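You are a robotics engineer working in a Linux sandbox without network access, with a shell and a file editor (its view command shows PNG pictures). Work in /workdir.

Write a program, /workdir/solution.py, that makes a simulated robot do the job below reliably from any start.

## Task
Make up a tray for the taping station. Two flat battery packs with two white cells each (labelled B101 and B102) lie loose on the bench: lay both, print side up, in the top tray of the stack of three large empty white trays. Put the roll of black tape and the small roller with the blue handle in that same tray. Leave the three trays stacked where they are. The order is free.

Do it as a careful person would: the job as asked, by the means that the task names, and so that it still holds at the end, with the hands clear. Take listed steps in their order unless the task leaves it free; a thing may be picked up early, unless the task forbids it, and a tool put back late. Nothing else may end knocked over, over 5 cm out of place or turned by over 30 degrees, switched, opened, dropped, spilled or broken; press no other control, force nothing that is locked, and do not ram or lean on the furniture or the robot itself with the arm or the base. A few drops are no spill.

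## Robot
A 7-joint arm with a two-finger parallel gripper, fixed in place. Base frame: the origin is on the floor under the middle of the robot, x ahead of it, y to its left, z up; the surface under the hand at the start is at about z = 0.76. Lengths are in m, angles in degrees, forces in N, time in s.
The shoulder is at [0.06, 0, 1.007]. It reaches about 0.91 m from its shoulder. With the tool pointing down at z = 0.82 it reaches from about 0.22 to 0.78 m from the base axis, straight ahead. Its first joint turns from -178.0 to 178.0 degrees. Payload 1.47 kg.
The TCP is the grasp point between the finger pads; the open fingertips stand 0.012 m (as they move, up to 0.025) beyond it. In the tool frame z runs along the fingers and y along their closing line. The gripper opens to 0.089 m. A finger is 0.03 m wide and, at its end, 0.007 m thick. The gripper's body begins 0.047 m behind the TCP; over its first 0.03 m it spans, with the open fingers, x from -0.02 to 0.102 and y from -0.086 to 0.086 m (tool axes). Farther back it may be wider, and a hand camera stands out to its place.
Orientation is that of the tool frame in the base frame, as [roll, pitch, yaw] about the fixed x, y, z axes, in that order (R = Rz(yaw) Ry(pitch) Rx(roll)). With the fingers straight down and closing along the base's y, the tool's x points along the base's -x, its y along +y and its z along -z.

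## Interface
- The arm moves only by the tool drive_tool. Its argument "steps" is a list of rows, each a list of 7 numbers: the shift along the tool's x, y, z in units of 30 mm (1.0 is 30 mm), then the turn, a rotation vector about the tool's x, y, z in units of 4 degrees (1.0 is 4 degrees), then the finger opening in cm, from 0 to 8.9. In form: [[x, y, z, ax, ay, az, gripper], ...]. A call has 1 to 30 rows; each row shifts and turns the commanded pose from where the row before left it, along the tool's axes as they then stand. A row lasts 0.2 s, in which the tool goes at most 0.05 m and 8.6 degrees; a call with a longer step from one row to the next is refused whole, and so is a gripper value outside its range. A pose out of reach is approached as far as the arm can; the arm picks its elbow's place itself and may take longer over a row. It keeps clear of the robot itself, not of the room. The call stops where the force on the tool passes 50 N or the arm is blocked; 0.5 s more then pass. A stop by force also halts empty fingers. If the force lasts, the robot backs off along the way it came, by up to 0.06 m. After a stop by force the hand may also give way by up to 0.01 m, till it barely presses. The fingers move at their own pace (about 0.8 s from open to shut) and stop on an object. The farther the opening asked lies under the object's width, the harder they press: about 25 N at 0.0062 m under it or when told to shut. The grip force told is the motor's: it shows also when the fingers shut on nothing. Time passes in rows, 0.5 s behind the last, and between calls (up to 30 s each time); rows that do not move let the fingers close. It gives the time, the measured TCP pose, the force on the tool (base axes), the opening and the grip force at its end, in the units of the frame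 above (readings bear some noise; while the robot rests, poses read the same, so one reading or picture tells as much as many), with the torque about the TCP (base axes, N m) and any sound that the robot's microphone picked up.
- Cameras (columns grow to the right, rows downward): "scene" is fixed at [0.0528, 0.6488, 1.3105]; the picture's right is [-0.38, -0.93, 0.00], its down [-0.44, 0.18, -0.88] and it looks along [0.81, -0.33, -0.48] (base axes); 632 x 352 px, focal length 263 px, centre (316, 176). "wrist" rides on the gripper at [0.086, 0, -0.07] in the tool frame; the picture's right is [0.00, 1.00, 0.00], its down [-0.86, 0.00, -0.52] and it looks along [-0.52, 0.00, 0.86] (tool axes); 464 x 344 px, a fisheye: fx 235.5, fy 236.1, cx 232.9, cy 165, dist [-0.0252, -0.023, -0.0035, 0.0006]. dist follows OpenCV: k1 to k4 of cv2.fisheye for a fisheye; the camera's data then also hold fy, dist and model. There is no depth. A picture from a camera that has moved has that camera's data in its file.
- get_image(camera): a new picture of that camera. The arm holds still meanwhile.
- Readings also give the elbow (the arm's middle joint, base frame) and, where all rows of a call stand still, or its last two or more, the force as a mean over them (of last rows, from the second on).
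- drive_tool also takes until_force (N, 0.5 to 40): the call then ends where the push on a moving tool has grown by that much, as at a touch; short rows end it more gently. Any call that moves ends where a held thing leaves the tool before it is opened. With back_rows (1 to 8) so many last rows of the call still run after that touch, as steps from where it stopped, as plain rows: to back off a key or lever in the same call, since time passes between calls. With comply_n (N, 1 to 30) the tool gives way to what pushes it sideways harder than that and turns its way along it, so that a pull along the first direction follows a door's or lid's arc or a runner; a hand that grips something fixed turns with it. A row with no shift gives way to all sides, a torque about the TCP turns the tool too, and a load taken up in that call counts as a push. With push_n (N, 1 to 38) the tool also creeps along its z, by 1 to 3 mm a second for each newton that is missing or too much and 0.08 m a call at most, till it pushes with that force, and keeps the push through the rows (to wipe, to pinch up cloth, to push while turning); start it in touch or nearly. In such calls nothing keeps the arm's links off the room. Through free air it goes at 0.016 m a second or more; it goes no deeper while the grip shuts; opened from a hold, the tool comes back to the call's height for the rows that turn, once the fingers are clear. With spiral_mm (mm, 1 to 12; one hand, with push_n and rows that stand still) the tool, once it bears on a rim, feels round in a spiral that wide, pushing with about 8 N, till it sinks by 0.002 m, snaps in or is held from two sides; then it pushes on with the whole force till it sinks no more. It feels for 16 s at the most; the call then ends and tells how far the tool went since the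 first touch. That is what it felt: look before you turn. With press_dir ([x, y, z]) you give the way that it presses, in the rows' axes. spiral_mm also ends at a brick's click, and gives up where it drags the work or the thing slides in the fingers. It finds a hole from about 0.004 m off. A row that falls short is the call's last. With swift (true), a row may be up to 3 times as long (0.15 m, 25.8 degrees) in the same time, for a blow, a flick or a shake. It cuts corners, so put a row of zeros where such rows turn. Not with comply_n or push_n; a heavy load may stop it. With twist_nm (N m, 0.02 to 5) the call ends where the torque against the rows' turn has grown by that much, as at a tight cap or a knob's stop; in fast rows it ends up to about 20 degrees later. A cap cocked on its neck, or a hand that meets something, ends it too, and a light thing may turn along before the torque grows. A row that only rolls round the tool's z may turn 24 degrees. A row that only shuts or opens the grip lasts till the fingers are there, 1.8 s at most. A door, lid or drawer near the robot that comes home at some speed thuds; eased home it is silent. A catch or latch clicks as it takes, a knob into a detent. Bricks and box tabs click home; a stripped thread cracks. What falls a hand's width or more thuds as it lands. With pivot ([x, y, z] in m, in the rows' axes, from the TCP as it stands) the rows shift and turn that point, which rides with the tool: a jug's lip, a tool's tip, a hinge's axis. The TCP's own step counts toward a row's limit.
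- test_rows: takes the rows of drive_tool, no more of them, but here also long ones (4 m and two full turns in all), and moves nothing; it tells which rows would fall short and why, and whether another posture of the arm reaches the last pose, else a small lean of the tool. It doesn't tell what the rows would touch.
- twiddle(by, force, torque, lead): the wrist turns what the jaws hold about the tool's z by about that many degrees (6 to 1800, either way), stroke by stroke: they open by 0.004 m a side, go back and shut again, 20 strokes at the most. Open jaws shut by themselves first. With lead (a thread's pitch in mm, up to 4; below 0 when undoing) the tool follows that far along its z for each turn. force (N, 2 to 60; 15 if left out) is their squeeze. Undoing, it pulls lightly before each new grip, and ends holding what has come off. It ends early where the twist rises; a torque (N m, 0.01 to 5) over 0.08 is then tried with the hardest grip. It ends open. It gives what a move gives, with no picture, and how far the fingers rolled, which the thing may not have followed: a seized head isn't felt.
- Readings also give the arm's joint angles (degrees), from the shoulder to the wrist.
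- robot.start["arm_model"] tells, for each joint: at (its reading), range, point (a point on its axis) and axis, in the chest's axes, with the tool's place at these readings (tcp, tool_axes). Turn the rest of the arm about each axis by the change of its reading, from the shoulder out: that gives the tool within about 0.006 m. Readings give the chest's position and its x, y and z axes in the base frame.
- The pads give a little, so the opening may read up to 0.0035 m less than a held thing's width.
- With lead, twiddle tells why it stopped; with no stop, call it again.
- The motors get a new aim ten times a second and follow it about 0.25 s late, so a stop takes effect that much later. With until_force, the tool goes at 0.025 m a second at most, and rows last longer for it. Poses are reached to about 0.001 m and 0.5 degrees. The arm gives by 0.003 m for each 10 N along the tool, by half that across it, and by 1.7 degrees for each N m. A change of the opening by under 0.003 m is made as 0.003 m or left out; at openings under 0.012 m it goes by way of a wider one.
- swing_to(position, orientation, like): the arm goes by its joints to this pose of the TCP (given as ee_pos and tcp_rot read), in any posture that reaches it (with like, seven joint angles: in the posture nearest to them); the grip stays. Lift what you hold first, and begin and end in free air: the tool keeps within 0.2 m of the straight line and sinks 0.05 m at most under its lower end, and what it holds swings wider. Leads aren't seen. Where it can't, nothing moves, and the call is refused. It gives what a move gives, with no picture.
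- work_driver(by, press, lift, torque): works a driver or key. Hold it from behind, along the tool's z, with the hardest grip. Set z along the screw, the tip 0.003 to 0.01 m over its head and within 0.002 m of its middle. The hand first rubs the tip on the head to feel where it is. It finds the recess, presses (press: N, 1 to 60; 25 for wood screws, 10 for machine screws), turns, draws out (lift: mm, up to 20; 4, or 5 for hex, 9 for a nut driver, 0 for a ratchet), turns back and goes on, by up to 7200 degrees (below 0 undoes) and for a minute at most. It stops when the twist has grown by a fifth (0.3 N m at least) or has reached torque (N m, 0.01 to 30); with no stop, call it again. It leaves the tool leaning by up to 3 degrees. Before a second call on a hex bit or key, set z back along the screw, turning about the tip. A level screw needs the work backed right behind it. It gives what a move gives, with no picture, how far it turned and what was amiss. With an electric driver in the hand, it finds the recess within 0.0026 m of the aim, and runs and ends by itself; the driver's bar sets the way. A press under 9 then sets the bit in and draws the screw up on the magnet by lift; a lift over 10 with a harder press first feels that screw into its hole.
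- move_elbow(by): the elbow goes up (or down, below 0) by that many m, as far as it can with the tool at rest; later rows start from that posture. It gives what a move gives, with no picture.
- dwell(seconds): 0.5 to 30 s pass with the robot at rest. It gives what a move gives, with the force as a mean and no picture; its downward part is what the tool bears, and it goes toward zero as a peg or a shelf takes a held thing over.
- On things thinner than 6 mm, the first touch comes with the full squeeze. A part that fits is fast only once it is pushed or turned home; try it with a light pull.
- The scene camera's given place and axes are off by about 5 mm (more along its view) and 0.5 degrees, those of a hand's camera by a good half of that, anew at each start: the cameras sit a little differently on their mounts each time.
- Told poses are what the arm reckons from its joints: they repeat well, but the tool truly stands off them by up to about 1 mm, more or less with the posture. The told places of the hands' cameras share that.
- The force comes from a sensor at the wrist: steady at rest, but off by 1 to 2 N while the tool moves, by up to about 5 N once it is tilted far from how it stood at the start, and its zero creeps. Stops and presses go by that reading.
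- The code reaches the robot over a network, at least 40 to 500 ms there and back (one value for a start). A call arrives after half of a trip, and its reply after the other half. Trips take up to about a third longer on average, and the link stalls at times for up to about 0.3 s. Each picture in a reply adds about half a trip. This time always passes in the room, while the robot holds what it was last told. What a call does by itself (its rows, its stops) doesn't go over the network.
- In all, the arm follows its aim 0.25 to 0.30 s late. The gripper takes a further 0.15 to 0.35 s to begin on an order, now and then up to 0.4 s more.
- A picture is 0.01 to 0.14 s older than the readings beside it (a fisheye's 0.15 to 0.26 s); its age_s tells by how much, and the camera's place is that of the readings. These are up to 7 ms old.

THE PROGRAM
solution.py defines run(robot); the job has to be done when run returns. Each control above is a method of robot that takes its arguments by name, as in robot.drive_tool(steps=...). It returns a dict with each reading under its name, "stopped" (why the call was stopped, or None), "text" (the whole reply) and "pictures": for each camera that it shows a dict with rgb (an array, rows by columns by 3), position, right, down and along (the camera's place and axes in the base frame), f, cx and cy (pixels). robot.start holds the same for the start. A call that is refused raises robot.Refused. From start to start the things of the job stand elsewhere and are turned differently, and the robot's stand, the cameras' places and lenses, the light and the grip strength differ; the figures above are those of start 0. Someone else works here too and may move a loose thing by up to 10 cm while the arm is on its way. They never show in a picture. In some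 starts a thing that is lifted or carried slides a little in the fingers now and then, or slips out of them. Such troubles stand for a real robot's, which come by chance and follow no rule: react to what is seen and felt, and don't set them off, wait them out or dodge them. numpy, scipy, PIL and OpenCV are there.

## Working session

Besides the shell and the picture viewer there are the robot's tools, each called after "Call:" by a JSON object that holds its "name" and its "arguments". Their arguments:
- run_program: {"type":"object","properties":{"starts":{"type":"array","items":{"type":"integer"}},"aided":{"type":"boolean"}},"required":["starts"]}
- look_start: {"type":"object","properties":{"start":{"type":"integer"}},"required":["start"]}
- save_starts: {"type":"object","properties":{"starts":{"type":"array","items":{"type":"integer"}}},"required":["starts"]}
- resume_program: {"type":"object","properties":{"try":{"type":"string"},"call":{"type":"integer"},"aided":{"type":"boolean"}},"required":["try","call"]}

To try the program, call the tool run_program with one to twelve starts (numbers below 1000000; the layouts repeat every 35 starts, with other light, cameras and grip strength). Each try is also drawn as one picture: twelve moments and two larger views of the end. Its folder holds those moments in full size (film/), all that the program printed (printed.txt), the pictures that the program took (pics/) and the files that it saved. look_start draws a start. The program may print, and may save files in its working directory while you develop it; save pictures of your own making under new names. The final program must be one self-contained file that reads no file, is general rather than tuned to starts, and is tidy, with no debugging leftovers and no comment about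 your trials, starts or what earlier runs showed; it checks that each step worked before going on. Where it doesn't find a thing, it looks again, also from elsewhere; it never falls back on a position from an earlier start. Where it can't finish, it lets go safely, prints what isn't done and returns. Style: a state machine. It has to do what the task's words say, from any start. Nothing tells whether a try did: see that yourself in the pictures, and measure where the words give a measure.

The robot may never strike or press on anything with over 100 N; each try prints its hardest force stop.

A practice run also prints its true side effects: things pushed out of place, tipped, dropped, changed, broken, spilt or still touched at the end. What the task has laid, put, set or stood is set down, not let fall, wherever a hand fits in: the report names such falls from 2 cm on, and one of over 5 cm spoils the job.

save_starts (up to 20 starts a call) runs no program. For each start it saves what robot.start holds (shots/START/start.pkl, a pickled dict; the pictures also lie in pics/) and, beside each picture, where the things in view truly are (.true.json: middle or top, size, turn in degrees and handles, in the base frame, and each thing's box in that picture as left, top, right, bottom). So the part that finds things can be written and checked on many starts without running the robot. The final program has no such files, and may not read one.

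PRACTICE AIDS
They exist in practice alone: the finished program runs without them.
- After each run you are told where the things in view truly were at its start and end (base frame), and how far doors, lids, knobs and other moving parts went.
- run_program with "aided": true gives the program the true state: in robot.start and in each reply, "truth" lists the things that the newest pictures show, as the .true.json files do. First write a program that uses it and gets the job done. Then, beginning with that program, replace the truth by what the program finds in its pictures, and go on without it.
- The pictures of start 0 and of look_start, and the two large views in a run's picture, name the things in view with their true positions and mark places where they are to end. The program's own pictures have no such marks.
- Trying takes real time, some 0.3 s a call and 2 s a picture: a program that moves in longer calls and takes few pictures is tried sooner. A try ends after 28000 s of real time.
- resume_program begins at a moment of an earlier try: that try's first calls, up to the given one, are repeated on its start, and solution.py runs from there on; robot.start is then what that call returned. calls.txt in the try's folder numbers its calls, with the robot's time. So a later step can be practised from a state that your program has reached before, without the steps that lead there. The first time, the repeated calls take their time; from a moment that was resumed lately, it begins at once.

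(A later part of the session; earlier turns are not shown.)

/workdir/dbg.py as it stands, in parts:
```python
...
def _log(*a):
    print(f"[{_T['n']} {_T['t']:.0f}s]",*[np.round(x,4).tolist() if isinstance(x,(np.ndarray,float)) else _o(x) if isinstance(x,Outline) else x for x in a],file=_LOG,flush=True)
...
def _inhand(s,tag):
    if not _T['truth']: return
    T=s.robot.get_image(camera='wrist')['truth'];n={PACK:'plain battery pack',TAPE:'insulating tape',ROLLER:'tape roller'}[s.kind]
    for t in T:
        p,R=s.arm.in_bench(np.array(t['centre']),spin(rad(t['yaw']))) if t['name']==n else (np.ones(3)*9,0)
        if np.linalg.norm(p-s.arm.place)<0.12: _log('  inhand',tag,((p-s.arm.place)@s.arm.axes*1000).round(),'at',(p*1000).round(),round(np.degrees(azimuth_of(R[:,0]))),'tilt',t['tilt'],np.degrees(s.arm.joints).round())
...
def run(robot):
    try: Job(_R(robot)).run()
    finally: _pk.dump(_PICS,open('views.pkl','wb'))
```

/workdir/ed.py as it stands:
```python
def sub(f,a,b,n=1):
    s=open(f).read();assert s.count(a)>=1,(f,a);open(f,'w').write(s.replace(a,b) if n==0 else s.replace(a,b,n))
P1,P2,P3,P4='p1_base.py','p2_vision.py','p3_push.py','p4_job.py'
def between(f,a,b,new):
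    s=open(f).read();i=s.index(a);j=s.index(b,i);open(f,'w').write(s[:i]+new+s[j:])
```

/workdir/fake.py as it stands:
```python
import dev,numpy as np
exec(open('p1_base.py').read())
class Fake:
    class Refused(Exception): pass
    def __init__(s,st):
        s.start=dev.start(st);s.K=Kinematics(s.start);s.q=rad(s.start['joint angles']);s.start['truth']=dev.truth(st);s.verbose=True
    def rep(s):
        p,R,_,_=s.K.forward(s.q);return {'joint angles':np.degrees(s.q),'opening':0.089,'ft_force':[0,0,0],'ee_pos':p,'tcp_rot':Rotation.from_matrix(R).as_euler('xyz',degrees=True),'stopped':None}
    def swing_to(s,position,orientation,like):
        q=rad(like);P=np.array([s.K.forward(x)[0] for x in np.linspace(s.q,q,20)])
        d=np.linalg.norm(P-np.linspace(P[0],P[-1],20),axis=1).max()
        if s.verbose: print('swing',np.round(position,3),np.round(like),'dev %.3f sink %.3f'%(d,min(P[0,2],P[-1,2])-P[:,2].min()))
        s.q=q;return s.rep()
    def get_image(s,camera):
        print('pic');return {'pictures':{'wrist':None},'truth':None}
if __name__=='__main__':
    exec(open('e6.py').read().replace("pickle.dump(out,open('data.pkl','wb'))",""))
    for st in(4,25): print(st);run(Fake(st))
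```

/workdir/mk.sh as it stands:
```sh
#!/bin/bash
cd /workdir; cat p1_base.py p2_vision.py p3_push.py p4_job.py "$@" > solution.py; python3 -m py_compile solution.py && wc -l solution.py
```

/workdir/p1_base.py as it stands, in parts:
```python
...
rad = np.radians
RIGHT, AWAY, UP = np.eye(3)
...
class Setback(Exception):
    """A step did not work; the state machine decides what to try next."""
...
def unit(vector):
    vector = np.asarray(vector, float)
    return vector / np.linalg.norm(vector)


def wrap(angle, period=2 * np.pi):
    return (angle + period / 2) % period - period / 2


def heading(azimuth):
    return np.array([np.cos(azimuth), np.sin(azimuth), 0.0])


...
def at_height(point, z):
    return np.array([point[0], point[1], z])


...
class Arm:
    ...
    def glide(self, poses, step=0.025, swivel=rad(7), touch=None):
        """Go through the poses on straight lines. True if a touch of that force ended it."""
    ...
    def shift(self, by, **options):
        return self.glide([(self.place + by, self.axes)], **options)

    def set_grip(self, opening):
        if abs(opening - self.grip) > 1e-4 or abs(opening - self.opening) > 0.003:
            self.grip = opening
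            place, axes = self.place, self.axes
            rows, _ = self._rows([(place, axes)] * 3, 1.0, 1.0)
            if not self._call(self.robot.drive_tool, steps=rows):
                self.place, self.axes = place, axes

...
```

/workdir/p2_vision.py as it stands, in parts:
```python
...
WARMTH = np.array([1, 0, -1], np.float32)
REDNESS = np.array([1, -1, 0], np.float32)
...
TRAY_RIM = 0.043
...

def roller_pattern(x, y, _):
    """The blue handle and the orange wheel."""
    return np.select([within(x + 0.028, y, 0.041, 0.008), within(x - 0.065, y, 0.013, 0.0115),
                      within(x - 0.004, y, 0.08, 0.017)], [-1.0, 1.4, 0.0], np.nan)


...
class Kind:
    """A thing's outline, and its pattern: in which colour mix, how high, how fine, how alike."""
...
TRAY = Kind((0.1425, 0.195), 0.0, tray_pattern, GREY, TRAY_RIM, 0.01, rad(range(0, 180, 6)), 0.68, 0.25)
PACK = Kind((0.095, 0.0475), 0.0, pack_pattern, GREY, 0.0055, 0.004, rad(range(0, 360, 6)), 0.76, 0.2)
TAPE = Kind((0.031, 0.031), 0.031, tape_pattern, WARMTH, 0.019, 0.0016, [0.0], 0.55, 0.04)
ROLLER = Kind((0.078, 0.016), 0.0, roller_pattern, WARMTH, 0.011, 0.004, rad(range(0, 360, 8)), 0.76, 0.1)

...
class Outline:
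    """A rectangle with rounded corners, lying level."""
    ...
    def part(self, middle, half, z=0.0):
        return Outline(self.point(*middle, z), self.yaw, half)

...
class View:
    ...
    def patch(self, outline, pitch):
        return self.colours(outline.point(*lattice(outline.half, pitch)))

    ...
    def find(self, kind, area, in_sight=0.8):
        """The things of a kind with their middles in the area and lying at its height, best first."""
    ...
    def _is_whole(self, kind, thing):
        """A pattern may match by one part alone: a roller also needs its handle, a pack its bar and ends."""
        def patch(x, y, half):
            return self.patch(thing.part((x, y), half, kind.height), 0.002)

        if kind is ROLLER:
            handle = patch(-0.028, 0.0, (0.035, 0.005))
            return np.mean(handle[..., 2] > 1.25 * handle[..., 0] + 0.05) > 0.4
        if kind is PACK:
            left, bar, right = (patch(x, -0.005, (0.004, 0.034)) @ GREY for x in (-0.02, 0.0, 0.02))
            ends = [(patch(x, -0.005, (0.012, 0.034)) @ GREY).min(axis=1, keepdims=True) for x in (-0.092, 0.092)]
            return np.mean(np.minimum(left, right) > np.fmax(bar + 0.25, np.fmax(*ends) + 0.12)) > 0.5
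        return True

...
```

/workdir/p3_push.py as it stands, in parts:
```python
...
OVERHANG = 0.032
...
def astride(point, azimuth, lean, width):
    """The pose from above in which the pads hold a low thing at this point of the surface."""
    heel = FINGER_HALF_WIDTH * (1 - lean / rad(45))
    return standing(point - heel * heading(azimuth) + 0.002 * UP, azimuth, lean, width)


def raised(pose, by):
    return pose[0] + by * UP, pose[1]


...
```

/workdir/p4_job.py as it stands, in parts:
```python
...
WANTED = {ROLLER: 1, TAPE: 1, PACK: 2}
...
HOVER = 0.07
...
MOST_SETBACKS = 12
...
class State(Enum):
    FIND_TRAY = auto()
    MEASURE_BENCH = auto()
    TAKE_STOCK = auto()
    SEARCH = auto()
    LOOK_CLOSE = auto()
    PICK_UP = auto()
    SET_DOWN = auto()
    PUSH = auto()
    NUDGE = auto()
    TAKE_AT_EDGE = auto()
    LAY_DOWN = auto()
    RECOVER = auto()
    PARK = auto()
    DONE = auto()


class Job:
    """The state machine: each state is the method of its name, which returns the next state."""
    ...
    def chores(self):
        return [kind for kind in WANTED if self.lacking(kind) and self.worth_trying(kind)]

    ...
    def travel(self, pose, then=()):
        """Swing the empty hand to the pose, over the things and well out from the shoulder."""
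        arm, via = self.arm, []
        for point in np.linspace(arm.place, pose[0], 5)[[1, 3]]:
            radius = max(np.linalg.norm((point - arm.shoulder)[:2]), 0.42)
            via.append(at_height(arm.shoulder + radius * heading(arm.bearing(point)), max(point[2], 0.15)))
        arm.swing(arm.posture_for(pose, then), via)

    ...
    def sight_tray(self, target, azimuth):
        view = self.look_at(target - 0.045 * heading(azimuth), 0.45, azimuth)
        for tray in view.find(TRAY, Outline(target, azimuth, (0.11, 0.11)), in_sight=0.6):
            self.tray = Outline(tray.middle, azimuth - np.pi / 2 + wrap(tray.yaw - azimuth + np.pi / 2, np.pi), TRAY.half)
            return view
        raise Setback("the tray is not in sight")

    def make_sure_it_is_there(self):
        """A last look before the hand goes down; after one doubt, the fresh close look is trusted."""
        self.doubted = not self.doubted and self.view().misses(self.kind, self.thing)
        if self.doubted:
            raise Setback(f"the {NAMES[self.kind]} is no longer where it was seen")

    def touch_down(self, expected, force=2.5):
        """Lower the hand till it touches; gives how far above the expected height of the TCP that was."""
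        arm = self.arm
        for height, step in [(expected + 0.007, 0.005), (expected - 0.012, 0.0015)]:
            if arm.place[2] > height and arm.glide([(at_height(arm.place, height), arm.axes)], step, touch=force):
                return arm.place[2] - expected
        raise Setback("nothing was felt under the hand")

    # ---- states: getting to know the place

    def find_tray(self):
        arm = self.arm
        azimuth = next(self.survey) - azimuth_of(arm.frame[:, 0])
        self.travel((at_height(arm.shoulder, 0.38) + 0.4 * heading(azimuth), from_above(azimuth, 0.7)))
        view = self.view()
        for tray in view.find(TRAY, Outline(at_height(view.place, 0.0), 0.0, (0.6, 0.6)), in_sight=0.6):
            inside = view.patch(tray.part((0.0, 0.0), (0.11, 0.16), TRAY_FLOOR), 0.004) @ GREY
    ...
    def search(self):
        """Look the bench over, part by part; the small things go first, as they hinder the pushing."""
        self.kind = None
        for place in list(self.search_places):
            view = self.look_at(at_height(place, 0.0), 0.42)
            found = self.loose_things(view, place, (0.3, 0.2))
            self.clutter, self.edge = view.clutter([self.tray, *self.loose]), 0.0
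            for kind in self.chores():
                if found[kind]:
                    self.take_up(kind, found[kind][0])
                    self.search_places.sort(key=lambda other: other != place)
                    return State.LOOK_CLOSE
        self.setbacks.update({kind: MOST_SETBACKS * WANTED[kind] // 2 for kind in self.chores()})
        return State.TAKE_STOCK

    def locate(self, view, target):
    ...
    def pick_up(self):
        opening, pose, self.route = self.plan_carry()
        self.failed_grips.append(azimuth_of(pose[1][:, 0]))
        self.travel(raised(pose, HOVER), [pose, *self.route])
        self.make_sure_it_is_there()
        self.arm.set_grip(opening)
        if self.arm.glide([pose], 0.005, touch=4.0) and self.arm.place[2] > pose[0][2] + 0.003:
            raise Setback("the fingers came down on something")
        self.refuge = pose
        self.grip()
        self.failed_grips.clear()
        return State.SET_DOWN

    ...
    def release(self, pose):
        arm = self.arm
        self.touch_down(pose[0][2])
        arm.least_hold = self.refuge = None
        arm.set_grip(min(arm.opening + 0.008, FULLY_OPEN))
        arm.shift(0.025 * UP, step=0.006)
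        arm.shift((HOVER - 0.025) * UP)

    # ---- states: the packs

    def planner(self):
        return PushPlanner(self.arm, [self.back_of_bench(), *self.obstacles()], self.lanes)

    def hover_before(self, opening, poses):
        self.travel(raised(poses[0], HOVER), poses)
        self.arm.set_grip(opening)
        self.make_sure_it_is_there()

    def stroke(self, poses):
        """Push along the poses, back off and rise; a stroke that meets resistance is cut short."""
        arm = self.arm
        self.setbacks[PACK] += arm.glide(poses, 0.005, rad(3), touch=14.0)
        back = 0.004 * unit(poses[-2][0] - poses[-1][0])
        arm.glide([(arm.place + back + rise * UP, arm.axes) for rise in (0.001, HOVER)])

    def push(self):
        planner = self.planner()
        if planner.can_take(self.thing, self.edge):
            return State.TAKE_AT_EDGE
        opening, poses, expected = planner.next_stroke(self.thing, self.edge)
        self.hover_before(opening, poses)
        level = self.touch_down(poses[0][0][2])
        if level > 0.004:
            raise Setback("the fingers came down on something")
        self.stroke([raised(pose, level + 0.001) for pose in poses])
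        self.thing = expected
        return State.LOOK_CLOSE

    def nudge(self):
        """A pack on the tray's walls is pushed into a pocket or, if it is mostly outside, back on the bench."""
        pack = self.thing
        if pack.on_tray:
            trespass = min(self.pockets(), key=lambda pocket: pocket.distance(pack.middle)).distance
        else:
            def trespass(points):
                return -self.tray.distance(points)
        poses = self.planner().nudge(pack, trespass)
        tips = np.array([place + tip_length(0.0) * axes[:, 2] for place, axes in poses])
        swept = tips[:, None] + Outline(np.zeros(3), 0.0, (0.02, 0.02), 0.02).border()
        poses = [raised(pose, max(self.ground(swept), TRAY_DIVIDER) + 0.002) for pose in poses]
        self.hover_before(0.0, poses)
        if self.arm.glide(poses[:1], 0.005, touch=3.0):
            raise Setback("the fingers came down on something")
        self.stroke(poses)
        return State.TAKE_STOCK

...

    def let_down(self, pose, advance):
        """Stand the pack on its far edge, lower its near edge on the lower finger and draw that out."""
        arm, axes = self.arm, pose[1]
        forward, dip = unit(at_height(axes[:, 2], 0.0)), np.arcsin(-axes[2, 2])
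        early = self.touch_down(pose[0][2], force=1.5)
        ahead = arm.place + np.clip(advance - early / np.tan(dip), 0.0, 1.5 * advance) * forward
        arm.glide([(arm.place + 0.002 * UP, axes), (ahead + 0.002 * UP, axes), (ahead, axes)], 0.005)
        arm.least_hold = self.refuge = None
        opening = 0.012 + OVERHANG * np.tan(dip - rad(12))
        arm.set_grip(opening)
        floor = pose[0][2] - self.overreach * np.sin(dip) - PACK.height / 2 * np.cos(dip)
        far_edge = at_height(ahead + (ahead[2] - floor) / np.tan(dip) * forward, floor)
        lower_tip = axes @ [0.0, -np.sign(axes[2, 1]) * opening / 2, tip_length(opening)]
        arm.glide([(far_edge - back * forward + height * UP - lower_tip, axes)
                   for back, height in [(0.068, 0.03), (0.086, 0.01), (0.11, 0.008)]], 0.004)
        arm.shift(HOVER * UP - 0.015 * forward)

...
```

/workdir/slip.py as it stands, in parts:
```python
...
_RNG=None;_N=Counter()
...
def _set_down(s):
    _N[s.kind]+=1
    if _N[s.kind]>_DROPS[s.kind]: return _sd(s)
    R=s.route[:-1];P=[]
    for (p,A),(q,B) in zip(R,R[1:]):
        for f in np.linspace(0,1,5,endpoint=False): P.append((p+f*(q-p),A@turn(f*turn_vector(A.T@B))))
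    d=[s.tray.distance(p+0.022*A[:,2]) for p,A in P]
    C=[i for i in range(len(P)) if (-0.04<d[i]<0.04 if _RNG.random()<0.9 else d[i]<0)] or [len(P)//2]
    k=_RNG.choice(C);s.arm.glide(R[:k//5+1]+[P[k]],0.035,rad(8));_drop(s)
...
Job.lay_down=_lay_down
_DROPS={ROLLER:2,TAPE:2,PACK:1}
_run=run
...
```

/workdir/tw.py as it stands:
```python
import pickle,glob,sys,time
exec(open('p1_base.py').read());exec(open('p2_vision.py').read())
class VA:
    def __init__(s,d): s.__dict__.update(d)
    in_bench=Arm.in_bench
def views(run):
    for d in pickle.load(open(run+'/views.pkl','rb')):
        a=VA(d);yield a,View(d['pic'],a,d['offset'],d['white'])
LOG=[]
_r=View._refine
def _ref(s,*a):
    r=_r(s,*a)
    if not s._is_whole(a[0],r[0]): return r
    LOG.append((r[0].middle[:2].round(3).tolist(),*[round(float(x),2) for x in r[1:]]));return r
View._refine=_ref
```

```bash
cd /workdir && cat > e9.py <<'EOF'
from ed import *
between(P4,'    def let_down','        lower_tip =','''    def stand_on_edge(self, pose, advance):
        """Stand the held pack on its far edge; if it has slid out, the loosened fingers follow it down."""
        arm, axes = self.arm, pose[1]
        forward, dip = unit(at_height(axes[:, 2], 0.0)), np.arcsin(-axes[2, 2])
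        early = self.touch_down(pose[0][2], force=1.5)
        ahead = arm.place + np.clip(advance - early / np.tan(dip), -advance, 1.5 * advance) * forward
        arm.glide([(arm.place + 0.002 * UP, axes), (ahead + 0.002 * UP, axes), (ahead, axes)], 0.005)
        arm.least_hold = self.refuge = None
        if early > 0.004:
            arm.set_grip(0.012)
            arm.shift(early / np.sin(dip) * axes[:, 2], step=0.003, touch=2.0)

    def let_down(self, pose, advance):
        """Stand the pack on its far edge, lower its near edge on the lower finger and draw that out."""
        self.stand_on_edge(pose, advance)
        arm, axes = self.arm, pose[1]
        forward, dip = unit(at_height(axes[:, 2], 0.0)), np.arcsin(-axes[2, 2])
        opening = 0.012 + OVERHANG * np.tan(dip - rad(12))
        arm.set_grip(opening)
        floor = pose[0][2] - self.overreach * np.sin(dip) - PACK.height / 2 * np.cos(dip)
        far_edge = at_height(arm.place + (arm.place[2] - floor) / np.tan(dip) * forward, floor)
''')
sub(P2,'def roller_pattern','''def upended_tape_pattern(x, y, _):
    """The inside of the core, seen at a slant."""
    return np.select([np.hypot(x / 0.008, y / 0.019) < 1, np.hypot(x / 0.017, y / 0.03) < 1], [1.0, 0.0], np.nan)


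def roller_pattern''')
sub(P2,'ROLLER = Kind','UPENDED_TAPE = Kind((0.017, 0.031), 0.0, upended_tape_pattern, WARMTH, 0.031, 0.002, rad(range(0, 180, 15)), 0.7, 0.06)\nROLLER = Kind')
sub(P2,'''        if kind is PACK:
            left, bar''','''        if kind is UPENDED_TAPE:
            core = patch(0.0, 0.0, (0.004, 0.014))
            return np.mean(core @ REDNESS < 0.55 * core @ WARMTH) > 0.7
        if kind is PACK:
            left, bar''')
sub(P2,'"""A pattern may match by one part alone: a roller also needs its handle, a pack its bar and ends."""','"""A pattern may match by chance: a handle must be blue, a core tan, and a pack\'s bar and ends dark."""')
sub(P4,'''        self.setbacks.update({kind: MOST_SETBACKS * WANTED[kind] // 2 for kind in self.chores()})
        return State.TAKE_STOCK
''','''        self.setbacks.update({kind: MOST_SETBACKS * WANTED[kind] // 3 for kind in self.chores()})
        return State.TOPPLE if TAPE in self.chores() else State.TAKE_STOCK
''')
sub(P4,'    SET_DOWN = auto()\n','    SET_DOWN = auto()\n    TOPPLE = auto()\n')
sub(P4,'''    # ---- states: the packs
''','''    def topple(self):
        """A roll that slipped at the rim may stand on its edge beside the tray: push it over, outward."""
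        self.kind = TAPE
        view = self.sight_tray(self.tray.middle, self.tray.yaw + np.pi / 2)
        for roll in view.find(UPENDED_TAPE, self.tray.part((0.0, -0.1), (0.26, 0.15)))[:1]:
            outward = max(heading(roll.yaw), -heading(roll.yaw), key=lambda way: way @ (roll.middle - view.place))
            bearing = self.arm.bearing(roll.middle)
            azimuth = bearing + wrap(roll.yaw + np.pi / 2 - bearing, np.pi)
            self.sweep([astride(at_height(roll.middle + way * outward, TRAY_RIM + 0.004), azimuth, 0.0, 0.0)
                        for way in (-0.02, 0.02)], look_first=False)
        return State.TAKE_STOCK

    # ---- states: the packs
''')
between(P4,'    def hover_before','    def stroke','')
sub(P4,'''    def stroke(self, poses):
        """Push along the poses, back off and rise; a stroke that meets resistance is cut short."""
        arm = self.arm
        self.setbacks[PACK] += arm.glide(poses, 0.005, rad(3), touch=14.0)
        back = 0.004 * unit(poses[-2][0] - poses[-1][0])
        arm.glide([(arm.place + back + rise * UP, arm.axes) for rise in (0.001, HOVER)])

''','')
sub(P4,'''    # ---- states: getting to know''','''    def hover_before(self, opening, poses):
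        self.travel(raised(poses[0], HOVER), poses)
        self.arm.set_grip(opening)

    def descend(self, pose):
        if self.arm.glide([pose], 0.005, touch=3.5) and self.arm.place[2] > pose[0][2] + 0.003:
            raise Setback("the fingers came down on something")

    def stroke(self, poses):
        """Push along the poses, back off and rise; a stroke that meets resistance is cut short."""
        arm = self.arm
        self.setbacks[self.kind] += arm.glide(poses, 0.005, rad(3), touch=14.0)
        back = 0.004 * unit(poses[-2][0] - poses[-1][0])
        arm.glide([(arm.place + back + rise * UP, arm.axes) for rise in (0.001, HOVER)])

    # ---- states: getting to know''')
sub(P4,'''            self.sweep([astride(at_height(roll.middle + way * outward, TRAY_RIM + 0.004), azimuth, 0.0, 0.0)
                        for way in (-0.02, 0.02)], look_first=False)
''','''            poses = [astride(at_height(roll.middle + way * outward, TRAY_RIM + 0.004), azimuth, 0.0, 0.0)
                     for way in (-0.02, 0.02)]
            self.hover_before(0.0, poses)
            self.descend(poses[0])
            self.stroke(poses)
''')
sub(P4,'''        if self.arm.glide([pose], 0.005, touch=4.0) and self.arm.place[2] > pose[0][2] + 0.003:
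            raise Setback("the fingers came down on something")
''','''        self.descend(pose)
''')
sub(P4,'''        self.hover_before(opening, poses)
''','''        self.hover_before(opening, poses)
        self.make_sure_it_is_there()
''')
sub(P4,'''        if self.arm.glide(poses[:1], 0.005, touch=3.0):
            raise Setback("the fingers came down on something")
''','''        self.descend(poses[0])
''')
s=open('slip.py').read()
s=s.replace("_DROPS={ROLLER:2,TAPE:2,PACK:1}","""_DROPS={ROLLER:0,TAPE:1,PACK:1}
_g=Job.grip
def _grip(s):
    s._slid=0
    if s.kind is PACK and _N[len(s.stowed[PACK])]>=_DROPS[PACK]: s._slid=_RNG.uniform(0.012,0.023);s.arm.shift(-s._slid*s.arm.axes[:,2]);_log('  SHALLOW',s._slid)
    _g(s)
Job.grip=_grip
_te=Job.take_at_edge
def _take(s):
    r=_te(s);s.overreach-=s._slid;return r
Job.take_at_edge=_take""").replace("-0.04<d[i]<0.04 if","(0.002<d[i]<0.02 if s.kind is TAPE else -0.04<d[i]<0.04) if")
open('slip.py','w').write(s)
EOF
python3 e9.py; cat > te3.py <<'EOF'
from tw import *
from multiprocessing import Pool
cv2.setNumThreads(1)
def f(run):
    out=[]
    for a,v in views(run):
        if a.tray is None or a.opening<0.085 or not(abs(v.place[0])<0.08 and v.place[2]>0.38 and v.place[1]>0.15): continue
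        LOG.clear();v.find(UPENDED_TAPE,Outline(*a.tray,TRAY.half).part((0,-.1),(.26,.15)))
        if LOG: out.append((run[5:],a.n,[t['tilt'] for t in a.truth or [] if t['name']=='insulating tape'],list(LOG)))
    return sorted(out,key=lambda o:-o[3][0][1])[:2]
for r in sum(Pool(8).map(f,glob.glob('runs/02[23]*')),[]): print(r)
EOF
OMP_NUM_THREADS=1 python3 te3.py; ./mk.sh dbg.py slip.py
```

```text
('022_start8', 25, [0], [([0.085, 0.097], 0.67, 0.05, 1.0), ([-0.202, 0.197], 0.65, 0.09, 1.0), ([-0.088, 0.247], 0.63, 0.05, 1.0), ([0.107, 0.247], 0.57, 0.05, 1.0)])
('022_start8', 113, [6], [([-0.09, 0.246], 0.67, 0.06, 1.0), ([0.086, 0.099], 0.6, 0.05, 1.0)])
('022_start29', 103, [0], [([-0.103, 0.008], 0.67, 0.06, 0.78), ([0.008, 0.285], 0.56, 0.05, 1.0)])
('022_start29', 163, [0], [([-0.103, 0.009], 0.66, 0.06, 0.74), ([0.024, 0.286], 0.55, 0.05, 1.0)])
('023_start20', 54, [0], [([-0.215, 0.213], 0.67, 0.09, 1.0)])
('023_start20', 176, [0], [([-0.216, 0.211], 0.66, 0.08, 1.0)])
('023_start7', 26, [0], [([-0.241, 0.23], 0.66, 0.08, 1.0)])
('023_start7', 101, [0], [([-0.243, 0.227], 0.66, 0.08, 1.0)])
('023_start16', 164, [0], [([-0.218, 0.199], 0.69, 0.07, 1.0)])
('023_start16', 26, [0], [([-0.219, 0.198], 0.68, 0.06, 1.0)])
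('022_start1', 457, [0], [([0.046, 0.247], 0.71, 0.06, 1.0), ([-0.084, 0.247], 0.69, 0.05, 1.0), ([-0.02, 0.246], 0.68, 0.05, 1.0)])
('022_start1', 517, [0], [([0.065, 0.247], 0.71, 0.05, 1.0), ([-0.021, 0.246], 0.68, 0.05, 1.0), ([-0.085, 0.247], 0.68, 0.05, 1.0)])
('022_start19', 117, [18], [([-0.18, 0.193], 0.72, 0.1, 1.0)])
('022_start19', 37, [0], [([-0.087, 0.247], 0.69, 0.04, 1.0), ([0.063, 0.246], 0.64, 0.04, 1.0)])
('022_start25', 125, [90], [([-0.167, 0.183], 0.88, 0.1, 1.0)])
('022_start25', 110, [90], [([-0.167, 0.184], 0.87, 0.1, 1.0)])
('023_start5', 123, [0], [([-0.232, 0.1], 0.64, 0.09, 0.87)])
('023_start5', 41, [0], [([-0.244, 0.088], 0.61, 0.07, 0.76)])
('023_start12', 117, [0], [([-0.253, 0.199], 0.68, 0.08, 1.0)])
('023_start12', 40, [0], [([-0.252, 0.194], 0.67, 0.07, 1.0)])
('023_start15', 22, [0], [([-0.217, 0.215], 0.66, 0.1, 1.0)])
('023_start15', 133, [0], [([-0.218, 0.206], 0.65, 0.09, 1.0)])
('023_start13', 20, [0], [([-0.254, 0.077], 0.75, 0.07, 0.84)])
('023_start13', 41, [0], [([-0.253, 0.083], 0.75, 0.07, 0.82)])
('023_start10', 26, [0], [([-0.0, 0.235], 0.69, 0.04, 1.0), ([-0.095, 0.235], 0.65, 0.04, 1.0), ([-0.199, 0.132], 0.65, 0.09, 1.0)])
('023_start10', 110, [0], [([0.104, 0.236], 0.66, 0.05, 1.0), ([-0.098, 0.234], 0.63, 0.05, 1.0), ([-0.199, 0.13], 0.64, 0.09, 1.0)])
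('022_start0', 365, [18], [([-0.181, 0.192], 0.75, 0.1, 1.0)])
('022_start0', 387, [18], [([-0.181, 0.191], 0.75, 0.1, 1.0)])
1577 solution.py
```

```bash
cd /workdir && python3 -c "
from ed import *
sub(P2,'15)), 0.7, 0.06)','15)), 0.76, 0.06)')" && ./mk.sh dbg.py slip.py
```

```text
1577 solution.py
```

Call:
{"name": "run_program", "arguments": {"starts": [21,23,24,26,27,31], "aided": true}}

```text
start 21: the program ran to its end; ended at 361 s after 251 calls; force stops 0; side effects: none; picture: runs/024_start21/film.png
truly, at the start (base frame, m): plain battery pack middle [0.578, 0.329, 0.763], turned -66.0 degrees; large tray middle [0.715, -0.145, 0.794], turned -90.0 degrees; plain battery pack middle [0.52, -0.65, 0.763], turned 3.0 degrees; insulating tape middle [0.59, 0.089, 0.769], turned -161.0 degrees; tape roller middle [0.61, -0.335, 0.769], turned 166.0 degrees; large battery tray middle [0.715, -0.145, 0.781], turned -90.0 degrees; large battery tray middle [0.715, -0.145, 0.768], turned -90.0 degrees; roller wheel middle [0.547, -0.319, 0.772], turned to 0.0 degrees (shut 0.0, open 360.0); laid tape strip middle [0.636, 0.298, 0.766], turned -66.0 degrees
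truly, at the end (base frame, m): plain battery pack middle [0.578, 0.329, 0.763], turned -66.0 degrees; large tray middle [0.715, -0.145, 0.794], turned -90.0 degrees; plain battery pack middle [0.489, -0.538, 0.763], turned 55.0 degrees; insulating tape middle [0.572, -0.221, 0.798], turned -155.0 degrees; tape roller middle [0.807, -0.245, 0.798], turned -179.0 degrees; large battery tray middle [0.715, -0.145, 0.781], turned -90.0 degrees; roller wheel middle [0.742, -0.247, 0.802], turned to 3.6 degrees (shut 0.0, open 360.0); large battery tray middle [0.715, -0.145, 0.768], turned -90.0 degrees; tape strip middle [0.732, -0.322, 0.761], turned -89.0 degrees; tape strip middle [0.75, -0.321, 0.761], turned -89.0 degrees; tape strip middle [0.768, -0.321, 0.761], turned -89.0 degrees; tape strip middle [0.786, -0.32, 0.761], turned -89.0 degrees; tape strip middle [0.804, -0.32, 0.761], turned -89.0 degrees; tape strip middle [0.822, -0.319, 0.761], turned -89.0 degrees; tape strip middle [0.734, -0.392, 0.761], turned -89.0 degrees
truly, parts that move: roller wheel turns from 0 (shut) to 360 (open) degrees: 0 at the start, -0.9 to 3.6 on the way, 3.6 at the end; lead of pack b one zero one turns from 0 (shut) to 90 (open) degrees: -0.9 at the start, -1.2 to -0.9 on the way, -1 at the end; left margin of the tape sheet turns from 0 (shut) to 90 (open) degrees: -0 at the start, -0 to -0 on the way, -0 at the end; right margin of the tape sheet turns from 0 (shut) to 90 (open) degrees: -0 at the start, -0 to -0 on the way, -0 at the end; probe clamp lever turns from -3 (shut) to 80 (open) degrees: 80 at the start, 80 to 80 on the way, 80 at the end; lead of pack b one zero two turns from 0 (shut) to 90 (open) degrees: -0.9 at the start, -0.9 to -0.9 on the way, -0.9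 at the end
PUSH: no way to push the pack to the edge
PUSH: no way to push the pack to the edge
PUSH: no way to push the pack to the edge
PUSH: no way to push the pack to the edge
PUSH: no way to push the pack to the edge
PUSH: no way to push the pack to the edge
PUSH: no way to push the pack to the edge
PUSH: no way to push the pack to the edge
PUSH: no way to push the pack to the edge
PUSH: no way to push the pack to the edge
PUSH: no way to push the pack to the edge
PUSH: no way to push the pack to the edge
PUSH: no way to push the pack to the edge
PUSH: no way to push the pack to the edge
PUSH: no way to push the pack to the edge
PUSH: no way to push the pack to the edge
PUSH: no way to push the pack to the edge
PUSH: no way to push the pack to the edge
PUSH: no way to push the pack to the edge
PUSH: no way to push the pack to the edge
PUSH: no way to push the pack to the edge
PUSH: no way to push the pack to the edge
PUSH: no way to push the pack to the edge
PUSH: no way to push the pack to the edge
SET_DOWN: forced
Not done: a battery pack is not in the tray; a battery pack is not in the tray.

start 23: the program ran to its end; ended at 626 s after 376 calls; force stops 0; side effects: insulating tape was let fall 5 cm into its place; picture: runs/024_start23/film.png
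truly, at the start (base frame, m): plain battery pack middle [0.61, 0.353, 0.763], turned -23.0 degrees; large tray middle [0.765, -0.095, 0.794], turned -90.0 degrees; plain battery pack middle [0.568, -0.542, 0.763], turned 129.0 degrees; insulating tape middle [0.661, 0.141, 0.769], turned -29.0 degrees; tape roller middle [0.671, -0.346, 0.769], turned 110.0 degrees; roller wheel middle [0.648, -0.285, 0.772], turned to -0.0 degrees (shut 0.0, open 360.0); lead of pack b one zero one middle [0.472, -0.525, 0.762], turned to -0.9 degrees (shut 0.0, open 90.0); laid tape strip middle [0.504, -0.527, 0.766], turned 129.0 degrees
truly, at the end (base frame, m): plain battery pack middle [0.638, -0.076, 0.797], turned 87.0 degrees; large tray middle [0.765, -0.095, 0.794], turned -90.0 degrees; plain battery pack middle [0.649, -0.072, 0.792], turned 80.0 degrees; insulating tape middle [0.689, 0.067, 0.79], turned -23.0 degrees; tape roller middle [0.854, -0.194, 0.798], turned 178.0 degrees; laid tape strip middle [0.601, -0.023, 0.801], turned 87.0 degrees; large battery tray middle [0.765, -0.095, 0.781], turned -90.0 degrees; roller wheel middle [0.789, -0.192, 0.801], turned to 95.3 degrees (shut 0.0, open 360.0); large battery tray middle [0.765, -0.095, 0.768], turned -90.0 degrees; tape strip middle [0.782, -0.272, 0.761], turned -89.0 degrees; tape strip middle [0.8, -0.271, 0.761], turned -89.0 degrees; tape strip middle [0.818, -0.271, 0.761], turned -89.0 degrees; tape strip middle [0.836, -0.27, 0.761], turned -89.0 degrees; tape strip middle [0.854, -0.27, 0.761], turned -89.0 degrees; tape strip middle [0.872, -0.269, 0.761], turned -89.0 degrees
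truly, parts that move: roller wheel turns from 0 (shut) to 360 (open) degrees: -0 at the start, -0.1 to 95.3 on the way, 95.3 at the end; lead of pack b one zero one turns from 0 (shut) to 90 (open) degrees: -0.9 at the start, -4 to 40.9 on the way, 40.9 at the end; right margin of the tape sheet turns from 0 (shut) to 90 (open) degrees: -0 at the start, -0 to -0 on the way, -0 at the end; left margin of the tape sheet turns from 0 (shut) to 90 (open) degrees: -0 at the start, -0 to -0 on the way, -0 at the end; probe clamp lever turns from -3 (shut) to 80 (open) degrees: 80 at the start, 80 to 80 on the way, 80 at the end; tester power switch turns from 0 (shut) to 90 (open) degrees: 0 at the start, 0 to 0 on the way, 0 at the end; tester mode dial turns from 0 (shut) to 90 (open) degrees: 0 at the start, 0 to 0 on the way, 0 at the end; lead of pack b one zero two turns from 0 (shut) to 90 (open) degrees: -0.9 at the start, -2.9 to 29.7 on the way, 29.7 at the end
SET_DOWN: it slipped out of the fingers
LAY_DOWN: forced
PICK_UP: the fingers did not get the roll of tape
SET_DOWN: forced
LOOK_CLOSE: the roll of tape is not in sight
LOOK_CLOSE: the roll of tape is not in sight
LOOK_CLOSE: the roll of tape is not in sight
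LOOK_CLOSE: the roll of tape is not in sight
LOOK_CLOSE: the roll of tape is not in sight
LOOK_CLOSE: the roll of tape is not in sight
LOOK_CLOSE: the roll of tape is not in sight
LOOK_CLOSE: the roll of tape is not in sight
LOOK_CLOSE: the roll of tape is not in sight
LOOK_CLOSE: the roll of tape is not in sight
LAY_DOWN: forced
Not done: a roll of tape is not in the tray; a battery pack is not in the tray.

start 24: the program ran to its end; ended at 834 s after 495 calls; force stops 0; side effects: pack was dropped, not set down; insulating tape was let fall 4 cm into its place; picture: runs/024_start24/film.png
truly, at the start (base frame, m): plain battery pack middle [0.598, 0.363, 0.763], turned -20.0 degrees; large tray middle [0.715, -0.095, 0.794], turned -90.0 degrees; plain battery pack middle [0.619, -0.437, 0.763], turned -128.0 degrees; insulating tape middle [0.541, 0.195, 0.769], turned -151.0 degrees; tape roller middle [0.588, -0.282, 0.769], turned -12.0 degrees; roller wheel middle [0.652, -0.295, 0.772], turned to -0.0 degrees (shut 0.0, open 360.0); large battery tray middle [0.715, -0.095, 0.781], turned -90.0 degrees; large battery tray middle [0.715, -0.095, 0.768], turned -90.0 degrees; tape strip middle [0.732, -0.272, 0.761], turned -89.0 degrees; tape strip middle [0.75, -0.271, 0.761], turned -89.0 degrees
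truly, at the end (base frame, m): plain battery pack middle [0.597, 0.142, 0.779], turned 136.0 degrees; large tray middle [0.714, -0.096, 0.794], turned -89.0 degrees; plain battery pack middle [0.587, -0.108, 0.792], turned 90.0 degrees; insulating tape middle [0.571, 0.067, 0.789], turned 165.0 degrees; tape roller middle [0.804, -0.191, 0.798], turned 0.0 degrees; laid tape strip middle [0.547, -0.057, 0.795], turned 90.0 degrees; large battery tray middle [0.715, -0.096, 0.781], turned -90.0 degrees; large battery tray middle [0.715, -0.096, 0.768], turned -90.0 degrees; laid tape strip middle [0.534, 0.152, 0.795], turned 136.0 degrees; tape strip middle [0.732, -0.272, 0.761], turned -89.0 degrees; roller wheel middle [0.869, -0.192, 0.801], turned to -1.1 degrees (shut 0.0, open 360.0); tape strip middle [0.75, -0.271, 0.761], turned -89.0 degrees; tape strip middle [0.768, -0.271, 0.761], turned -89.0 degrees; tape strip middle [0.786, -0.27, 0.761], turned -89.0 degrees; tape strip middle [0.804, -0.27, 0.761], turned -89.0 degrees; tape strip middle [0.822, -0.269, 0.761], turned -89.0 degrees
truly, parts that move: roller wheel turns from 0 (shut) to 360 (open) degrees: -0 at the start, -1.1 to -0 on the way, -1.1 at the end; lead of pack b one zero one turns from 0 (shut) to 90 (open) degrees: -0.9 at the start, -2.7 to 63.6 on the way, 58.7 at the end; right margin of the tape sheet turns from 0 (shut) to 90 (open) degrees: -0 at the start, -0 to -0 on the way, -0 at the end; left margin of the tape sheet turns from 0 (shut) to 90 (open) degrees: -0 at the start, -0 to -0 on the way, -0 at the end; probe clamp lever turns from -3 (shut) to 80 (open) degrees: 80 at the start, 80 to 80 on the way, 80 at the end; tester start button slides from 0 (shut) to 4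 (open) mm: -0 at the start, -0 to -0 on the way, -0 at the end; tester power switch turns from 0 (shut) to 90 (open) degrees: 0 at the start, 0 to 0 on the way, 0 at the end; lead of pack b one zero two turns from 0 (shut) to 90 (open) degrees: -0.9 at the start, -4 to -0.9 on the way, -4 at the end
LAY_DOWN: forced
SET_DOWN: forced
LOOK_CLOSE: the roll of tape is not in sight
LOOK_CLOSE: the roll of tape is not in sight
LOOK_CLOSE: the roll of tape is not in sight
LOOK_CLOSE: the roll of tape is not in sight
LOOK_CLOSE: the roll of tape is not in sight
LOOK_CLOSE: the roll of tape is not in sight
LOOK_CLOSE: the roll of tape is not in sight
LOOK_CLOSE: the roll of tape is not in sight
LOOK_CLOSE: the roll of tape is not in sight
LOOK_CLOSE: the roll of tape is not in sight
LOOK_CLOSE: the roll of tape is not in sight
LAY_DOWN: forced
NUDGE: no way to push the pack off the tray's walls
NUDGE: no way to push the pack off the tray's walls
NUDGE: no way to push the pack off the tray's walls
NUDGE: no way to push the pack off the tray's walls
NUDGE: no way to push the pack off the tray's walls
NUDGE: no way to push the pack off the tray's walls
NUDGE: no way to push the pack off the tray's walls
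NUDGE: no way to push the pack off the tray's walls
NUDGE: no way to push the pack off the tray's walls
NUDGE: no way to push the pack off the tray's walls
NUDGE: no way to push the pack off the tray's walls
NUDGE: no way to push the pack off the tray's walls
NUDGE: no way to push the pack off the tray's walls
NUDGE: no way to push the pack off the tray's walls
NUDGE: no way to push the pack off the tray's walls
NUDGE: no way to push the pack off the tray's walls
NUDGE: no way to push the pack off the tray's walls
NUDGE: no way to push the pack off the tray's walls
NUDGE: no way to push the pack off the tray's walls
NUDGE: no way to push the pack off the tray's walls
NUDGE: no way to push the pack off the tray's walls
NUDGE: no way to push the pack off the tray's walls
Not done: a roll of tape is not in the tray; a battery pack is not in the tray.

start 26: the program ran to its end; ended at 431 s after 254 calls; force stops 0; side effects: pack tipped; pack tape tipped; pack was dropped, not set down; pack was dropped, not set down; picture: runs/024_start26/film.png
truly, at the start (base frame, m): plain battery pack middle [0.569, 0.295, 0.763], turned 179.0 degrees; large tray middle [0.715, -0.095, 0.794], turned -90.0 degrees; plain battery pack middle [0.528, -0.408, 0.763], turned 127.0 degrees; insulating tape middle [0.528, 0.189, 0.769], turned 28.0 degrees; tape roller middle [0.689, -0.339, 0.769], turned -100.0 degrees; lead of pack b one zero two middle [0.494, 0.233, 0.762], turned to -0.9 degrees (shut 0.0, open 90.0); laid tape strip middle [0.516, 0.256, 0.766], turned 179.0 degrees; large battery tray middle [0.715, -0.095, 0.781], turned -90.0 degrees; large battery tray middle [0.715, -0.095, 0.768], turned -90.0 degrees
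truly, at the end (base frame, m): plain battery pack middle [0.644, 0.145, 0.763], turned 104.0 degrees; large tray middle [0.716, -0.1, 0.794], turned -89.0 degrees; plain battery pack middle [0.764, -0.068, 0.796], turned 91.0 degrees; insulating tape middle [0.572, -0.178, 0.798], turned 16.0 degrees; tape roller middle [0.807, -0.197, 0.798], turned 1.0 degrees; laid tape strip middle [0.724, -0.017, 0.803], turned 91.0 degrees; lead of pack b one zero one middle [0.7, 0.005, 0.801], turned to -5.0 degrees (shut 0.0, open 90.0); large battery tray middle [0.716, -0.1, 0.781], turned -89.0 degrees; large battery tray middle [0.716, -0.1, 0.768], turned -89.0 degrees; tape strip middle [0.732, -0.272, 0.761], turned -89.0 degrees; tape strip middle [0.75, -0.271, 0.761], turned -89.0 degrees; roller wheel middle [0.872, -0.196, 0.802], turned to -0.4 degrees (shut 0.0, open 360.0); tape strip middle [0.768, -0.271, 0.761], turned -89.0 degrees; tape strip middle [0.786, -0.27, 0.761], turned -89.0 degrees; tape strip middle [0.804, -0.27, 0.761], turned -89.0 degrees; tape strip middle [0.822, -0.269, 0.761], turned -89.0 degrees
truly, parts that move: lead of pack b one zero two turns from 0 (shut) to 90 (open) degrees: -0.9 at the start, -2.6 to 4.5 on the way, 4.5 at the end; roller wheel turns from 0 (shut) to 360 (open) degrees: -0 at the start, -0.5 to 0.1 on the way, -0.4 at the end; left margin of the tape sheet turns from 0 (shut) to 90 (open) degrees: -0 at the start, -0 to -0 on the way, -0 at the end; lead of pack b one zero one turns from 0 (shut) to 90 (open) degrees: -0.9 at the start, -5.2 to -0.9 on the way, -5 at the end; right margin of the tape sheet turns from 0 (shut) to 90 (open) degrees: -0 at the start, -0 to -0 on the way, -0 at the end; probe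 clamp lever turns from -3 (shut) to 80 (open) degrees: 80 at the start, 80 to 80 on the way, 80 at the end; lead of pack b one zero seven turns from 0 (shut) to 90 (open) degrees: -0.4 at the start, -0.4 to -0.4 on the way, -0.4 at the end; left margin of the part-used tape sheet turns from 0 (shut) to 90 (open) degrees: -0 at the start, -0 to -0 on the way, -0 at the end
LAY_DOWN: forced
SET_DOWN: forced
LAY_DOWN: forced
LOOK_CLOSE: the battery pack is not in sight
LOOK_CLOSE: the battery pack is not in sight
LOOK_CLOSE: the battery pack is not in sight
LOOK_CLOSE: the battery pack is not in sight
LOOK_CLOSE: the battery pack is not in sight
LOOK_CLOSE: the battery pack is not in sight
LOOK_CLOSE: the battery pack is not in sight
LOOK_CLOSE: the battery pack is not in sight
LOOK_CLOSE: the battery pack is not in sight
LOOK_CLOSE: the battery pack is not in sight
LOOK_CLOSE: the battery pack is not in sight
LOOK_CLOSE: the battery pack is not in sight
Not done: the battery pack does not lie flat in the tray.

start 27: the program ran to its end; ended at 750 s after 428 calls; force stops 0; side effects: pack was dropped, not set down; picture: runs/024_start27/film.png
truly, at the start (base frame, m): plain battery pack middle [0.581, 0.348, 0.763], turned 129.0 degrees; large tray middle [0.715, -0.095, 0.794], turned -90.0 degrees; plain battery pack middle [0.628, -0.535, 0.763], turned -82.0 degrees; insulating tape middle [0.494, 0.134, 0.769], turned -114.0 degrees; tape roller middle [0.629, -0.327, 0.769], turned 91.0 degrees; large battery tray middle [0.715, -0.095, 0.781], turned -90.0 degrees; large battery tray middle [0.715, -0.095, 0.768], turned -90.0 degrees; lead of pack b one zero two middle [0.486, 0.366, 0.762], turned to -0.9 degrees (shut 0.0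, open 90.0); laid tape strip middle [0.518, 0.363, 0.766], turned 129.0 degrees; roller wheel middle [0.628, -0.262, 0.772], turned to -0.0 degrees (shut 0.0, open 360.0)
truly, at the end (base frame, m): 
truly, parts that move: lead of pack b one zero two turns from 0 (shut) to 90 (open) degrees: -0.9 at the start, -4.1 to 2.2 on the way, -1.2 at the end; roller wheel turns from 0 (shut) to 360 (open) degrees: -0 at the start, -2.1 to 0.2 on the way, -1.7 at the end; lead of pack b one zero one turns from 0 (shut) to 90 (open) degrees: -0.9 at the start, -4.6 to 35.4 on the way, 35.4 at the end; right margin of the tape sheet turns from 0 (shut) to 90 (open) degrees: -0 at the start, -0 to -0 on the way, -0 at the end; left margin of the tape sheet turns from 0 (shut) to 90 (open) degrees: -0 at the start, -0 to -0 on the way, -0 at the end; probe clamp lever turns from -3 (shut) to 80 (open) degrees: 80 at the start, 80 to 80 on the way, 80 at the end; tester power switch turns from 0 (shut) to 90 (open) degrees: 0 at the start, 0 to 0 on the way, 0 at the end; lead of pack b one zero seven turns from 0 (shut) to 90 (open) degrees: -0.4 at the start, -0.4 to -0.4 on the way, -0.4 at the end
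LAY_DOWN: forced
SET_DOWN: forced
LOOK_CLOSE: the roll of tape is not in sight
LOOK_CLOSE: the roll of tape is not in sight
LOOK_CLOSE: the roll of tape is not in sight
LOOK_CLOSE: the roll of tape is not in sight
LOOK_CLOSE: the roll of tape is not in sight
LOOK_CLOSE: the roll of tape is not in sight
LOOK_CLOSE: the roll of tape is not in sight
LOOK_CLOSE: the roll of tape is not in sight
LOOK_CLOSE: the roll of tape is not in sight
LOOK_CLOSE: the roll of tape is not in sight
LOOK_CLOSE: the roll of tape is not in sight
LAY_DOWN: forced
Not done: a roll of tape is not in the tray.

start 31: the program ran to its end; ended at 594 s after 339 calls; force stops 0; side effects: insulating tape was let fall 4 cm into its place; picture: runs/024_start31/film.png
truly, at the start (base frame, m): plain battery pack middle [0.621, 0.356, 0.763], turned -33.0 degrees; large tray middle [0.765, -0.095, 0.794], turned -90.0 degrees; plain battery pack middle [0.603, -0.584, 0.763], turned 160.0 degrees; insulating tape middle [0.673, 0.156, 0.769], turned 144.0 degrees; tape roller middle [0.594, -0.429, 0.769], turned -34.0 degrees; roller wheel middle [0.648, -0.466, 0.772], turned to -0.0 degrees (shut 0.0, open 360.0); laid tape strip middle [0.54, -0.603, 0.766], turned 160.0 degrees; lead of pack b one zero one middle [0.512, -0.617, 0.762], turned to -0.9 degrees (shut 0.0, open 90.0); tape strip middle [0.782, -0.272, 0.761], turned -89.0 degrees; tape strip middle [0.784, -0.342, 0.761], turned -89.0 degrees; tape strip middle [0.8, -0.271, 0.761], turned -89.0 degrees; tape strip middle [0.802, -0.342, 0.761], turned -89.0 degrees
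truly, at the end (base frame, m): plain battery pack middle [0.854, -0.07, 0.792], turned 108.0 degrees; large tray middle [0.765, -0.095, 0.794], turned -90.0 degrees; plain battery pack middle [0.698, -0.067, 0.796], turned 80.0 degrees; insulating tape middle [0.675, 0.066, 0.79], turned 154.0 degrees; tape roller middle [0.857, -0.197, 0.798], turned -1.0 degrees; laid tape strip middle [0.668, -0.009, 0.796], turned 80.0 degrees; lead of pack b one zero two middle [0.773, -0.018, 0.799], turned to 28.9 degrees (shut 0.0, open 90.0); large battery tray middle [0.765, -0.095, 0.781], turned -90.0 degrees; laid tape strip middle [0.8, -0.033, 0.795], turned 108.0 degrees; large battery tray middle [0.765, -0.095, 0.768], turned -90.0 degrees; tape strip middle [0.782, -0.272, 0.761], turned -89.0 degrees; roller wheel middle [0.922, -0.198, 0.801], turned to 131.1 degrees (shut 0.0, open 360.0); tape strip middle [0.8, -0.271, 0.761], turned -89.0 degrees; tape strip middle [0.818, -0.271, 0.761], turned -89.0 degrees; tape strip middle [0.836, -0.27, 0.761], turned -89.0 degrees; tape strip middle [0.854, -0.27, 0.761], turned -89.0 degrees
truly, parts that move: roller wheel turns from 0 (shut) to 360 (open) degrees: -0 at the start, -0 to 131.4 on the way, 131.1 at the end; lead of pack b one zero one turns from 0 (shut) to 90 (open) degrees: -0.9 at the start, -2.6 to 2.2 on the way, 1.9 at the end; right margin of the tape sheet turns from 0 (shut) to 90 (open) degrees: -0 at the start, -0 to -0 on the way, -0 at the end; left margin of the tape sheet turns from 0 (shut) to 90 (open) degrees: -0 at the start, -0 to -0 on the way, -0 at the end; probe clamp lever turns from -3 (shut) to 80 (open) degrees: 80 at the start, 80 to 80 on the way, 80 at the end; tester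 mode dial turns from 0 (shut) to 90 (open) degrees: 0 at the start, 0 to 0 on the way, 0 at the end; lead of pack b one zero two turns from 0 (shut) to 90 (open) degrees: -0.9 at the start, -5.1 to 28.9 on the way, 28.9 at the end; lead of pack b one zero seven turns from 0 (shut) to 90 (open) degrees: -0.4 at the start, -0.4 to -0.4 on the way, -0.4 at the end
PICK_UP: the fingers did not get the roller
LAY_DOWN: forced
SET_DOWN: forced
LOOK_CLOSE: the roll of tape is not in sight
LOOK_CLOSE: the roll of tape is not in sight
LOOK_CLOSE: the roll of tape is not in sight
LOOK_CLOSE: the roll of tape is not in sight
LOOK_CLOSE: the roll of tape is not in sight
LOOK_CLOSE: the roll of tape is not in sight
LOOK_CLOSE: the roll of tape is not in sight
LOOK_CLOSE: the roll of tape is not in sight
LOOK_CLOSE: the roll of tape is not in sight
LOOK_CLOSE: the roll of tape is not in sight
LOOK_CLOSE: the roll of tape is not in sight
LAY_DOWN: forced
Not done: a roll of tape is not in the tray.
```

```bash
cd /workdir && awk '/SETBACK no way/{exit} {print}' runs/024_start21/log.txt | tail -32 | cut -c1-160; cat tp.py
```

```text
[4 5s] MEASURE_BENCH
[10 12s]   tray (0,262,-0d) [0.454, -0.1462, 0.76] [0.0027, 0.0012, -0.003] [192.9375, 198.2422, 207.2109]
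[10 12s] SEARCH
[12 15s]   loose (192,156,-107d) (507,67,93d) clutter (439,353,90d)[0.07 0.12]
[14 17s]   seen (189,156,-104d)
[14 17s]   true roller(189,156,-104d z9 t0)
[14 17s] PICK_UP
[19 27s]   opening 0.0158 [0.1895, 0.159, 0.0313] [-41.0, 36.0, 12.0, 111.0, 24.0, 6.0, -43.0]
[19 27s] SET_DOWN
[22 35s]   early 0.0001
[25 40s] TAKE_STOCK
[28 43s]   seen (-1,263,-0d) roller(100,355,-88d)
[28 43s]   true tray(-1,261,-0d z34 t0) tape(-235,136,-71d z9 t0) roller(99,353,-89d z38 t0)
[28 43s] SEARCH
[30 45s]   loose (508,67,92d) clutter (439,353,90d)[0.07 0.12]
[32 48s]   seen (506,66,93d)
[32 48s]   true pack(504,66,93d z3 t0)
[32 48s]   stroke 8 10
[37 59s]   early -0.001
[40 70s]   want (362,83,110d) lean 45 open 0.0
[43 74s]   seen (395,46,131d)
[43 74s]   true pack(394,45,131d z3 t0)
[43 74s]   stroke 24 6
[48 84s]   early -0.0009
[50 92s]   want (457,81,108d) lean 45 open 0.0
[53 96s]   seen (454,71,101d)
[53 96s]   true pack(452,71,101d z3 t0)
[53 96s]   stroke 14 10
[58 106s]   early -0.001
[61 119s]   want (386,49,151d) lean 45 open 0.0
[64 123s]   seen (393,36,145d)
[64 123s]   true pack(392,35,145d z3 t0)
from fake import *
import time,sys
exec(open('p2_vision.py').read());exec(open('p3_push.py').read())
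def setup(st):
    f=Fake(st);f.verbose=False;a=Arm(f);c,u,n=dev.bench(st);a.move_frame(np.array([*(c-0.265*n),0]),azimuth_of(u))
    def o(t,K):
        p,R=a.in_bench(np.array(t['centre']),spin(rad(t['yaw'])));return Outline(at_height(p,0),azimuth_of(R[:,0]),K.half,K.rounding)
    T=dev.truth(st)
    return a,{K:[o(t,K) for t in T if t['name']==n] for n,K in(('plain battery pack',PACK),('insulating tape',TAPE),('tape roller',ROLLER))}
OBS=[Outline(np.array([0,.265,0]),0,TRAY.half),Outline(np.array([0,.765,0]),0,(2,.5)),Outline(np.array([-1.15,.5,0]),0,(.5,.48))]
if __name__=='__main__':
  for st in range(35):
    a,T=setup(st);L=open_lanes(a);P=PushPlanner(a,OBS,L);out=[]
    for pack in T[PACK]:
        n=0;t0=time.time();s=''
        while n<12:
            z,w=np.array([complex(*pack.middle[:2])]),np.exp([1j*pack.yaw])
            if P._lined_up(z,w,0.01)[0]: break
            r=P._search(z,w,0.015)
            if r is None: r=P._search(z,w,0.003);s+='m'
            if r is None: s+='FAIL';break
            poses=P._poses(z[0],w[0],*r);s+='L' if poses[0][1][2,2]>-0.9 else 'u'
            if not any(a.follow(q,poses) is not None for _,q in a.postures(*raised(poses[0],0.05))): s+='!'
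            z=z+w*P.shifts[r[0],r[1]];w=w*P.turns[r[0],r[1]];pack=Outline(as_point(z[0]),np.angle(w[0]),PACK.half);n+=1
        e=edge_pose(a,np.array([pack.middle[0],-0.06,0]),np.pi/2);Q=a.postures(*e)
        out.append(f"{s} u{pack.middle[0]:.2f} v{pack.middle[1]:.2f} lean{np.degrees(P._rake_lean(z[0]+0.06j,0.01) or 0):.0f} {np.degrees(Q[0][1]).round().astype(int) if Q else None} {(time.time()-t0)/max(n,1):.1f}s")
    print(st,*out,sep=' | ')
```

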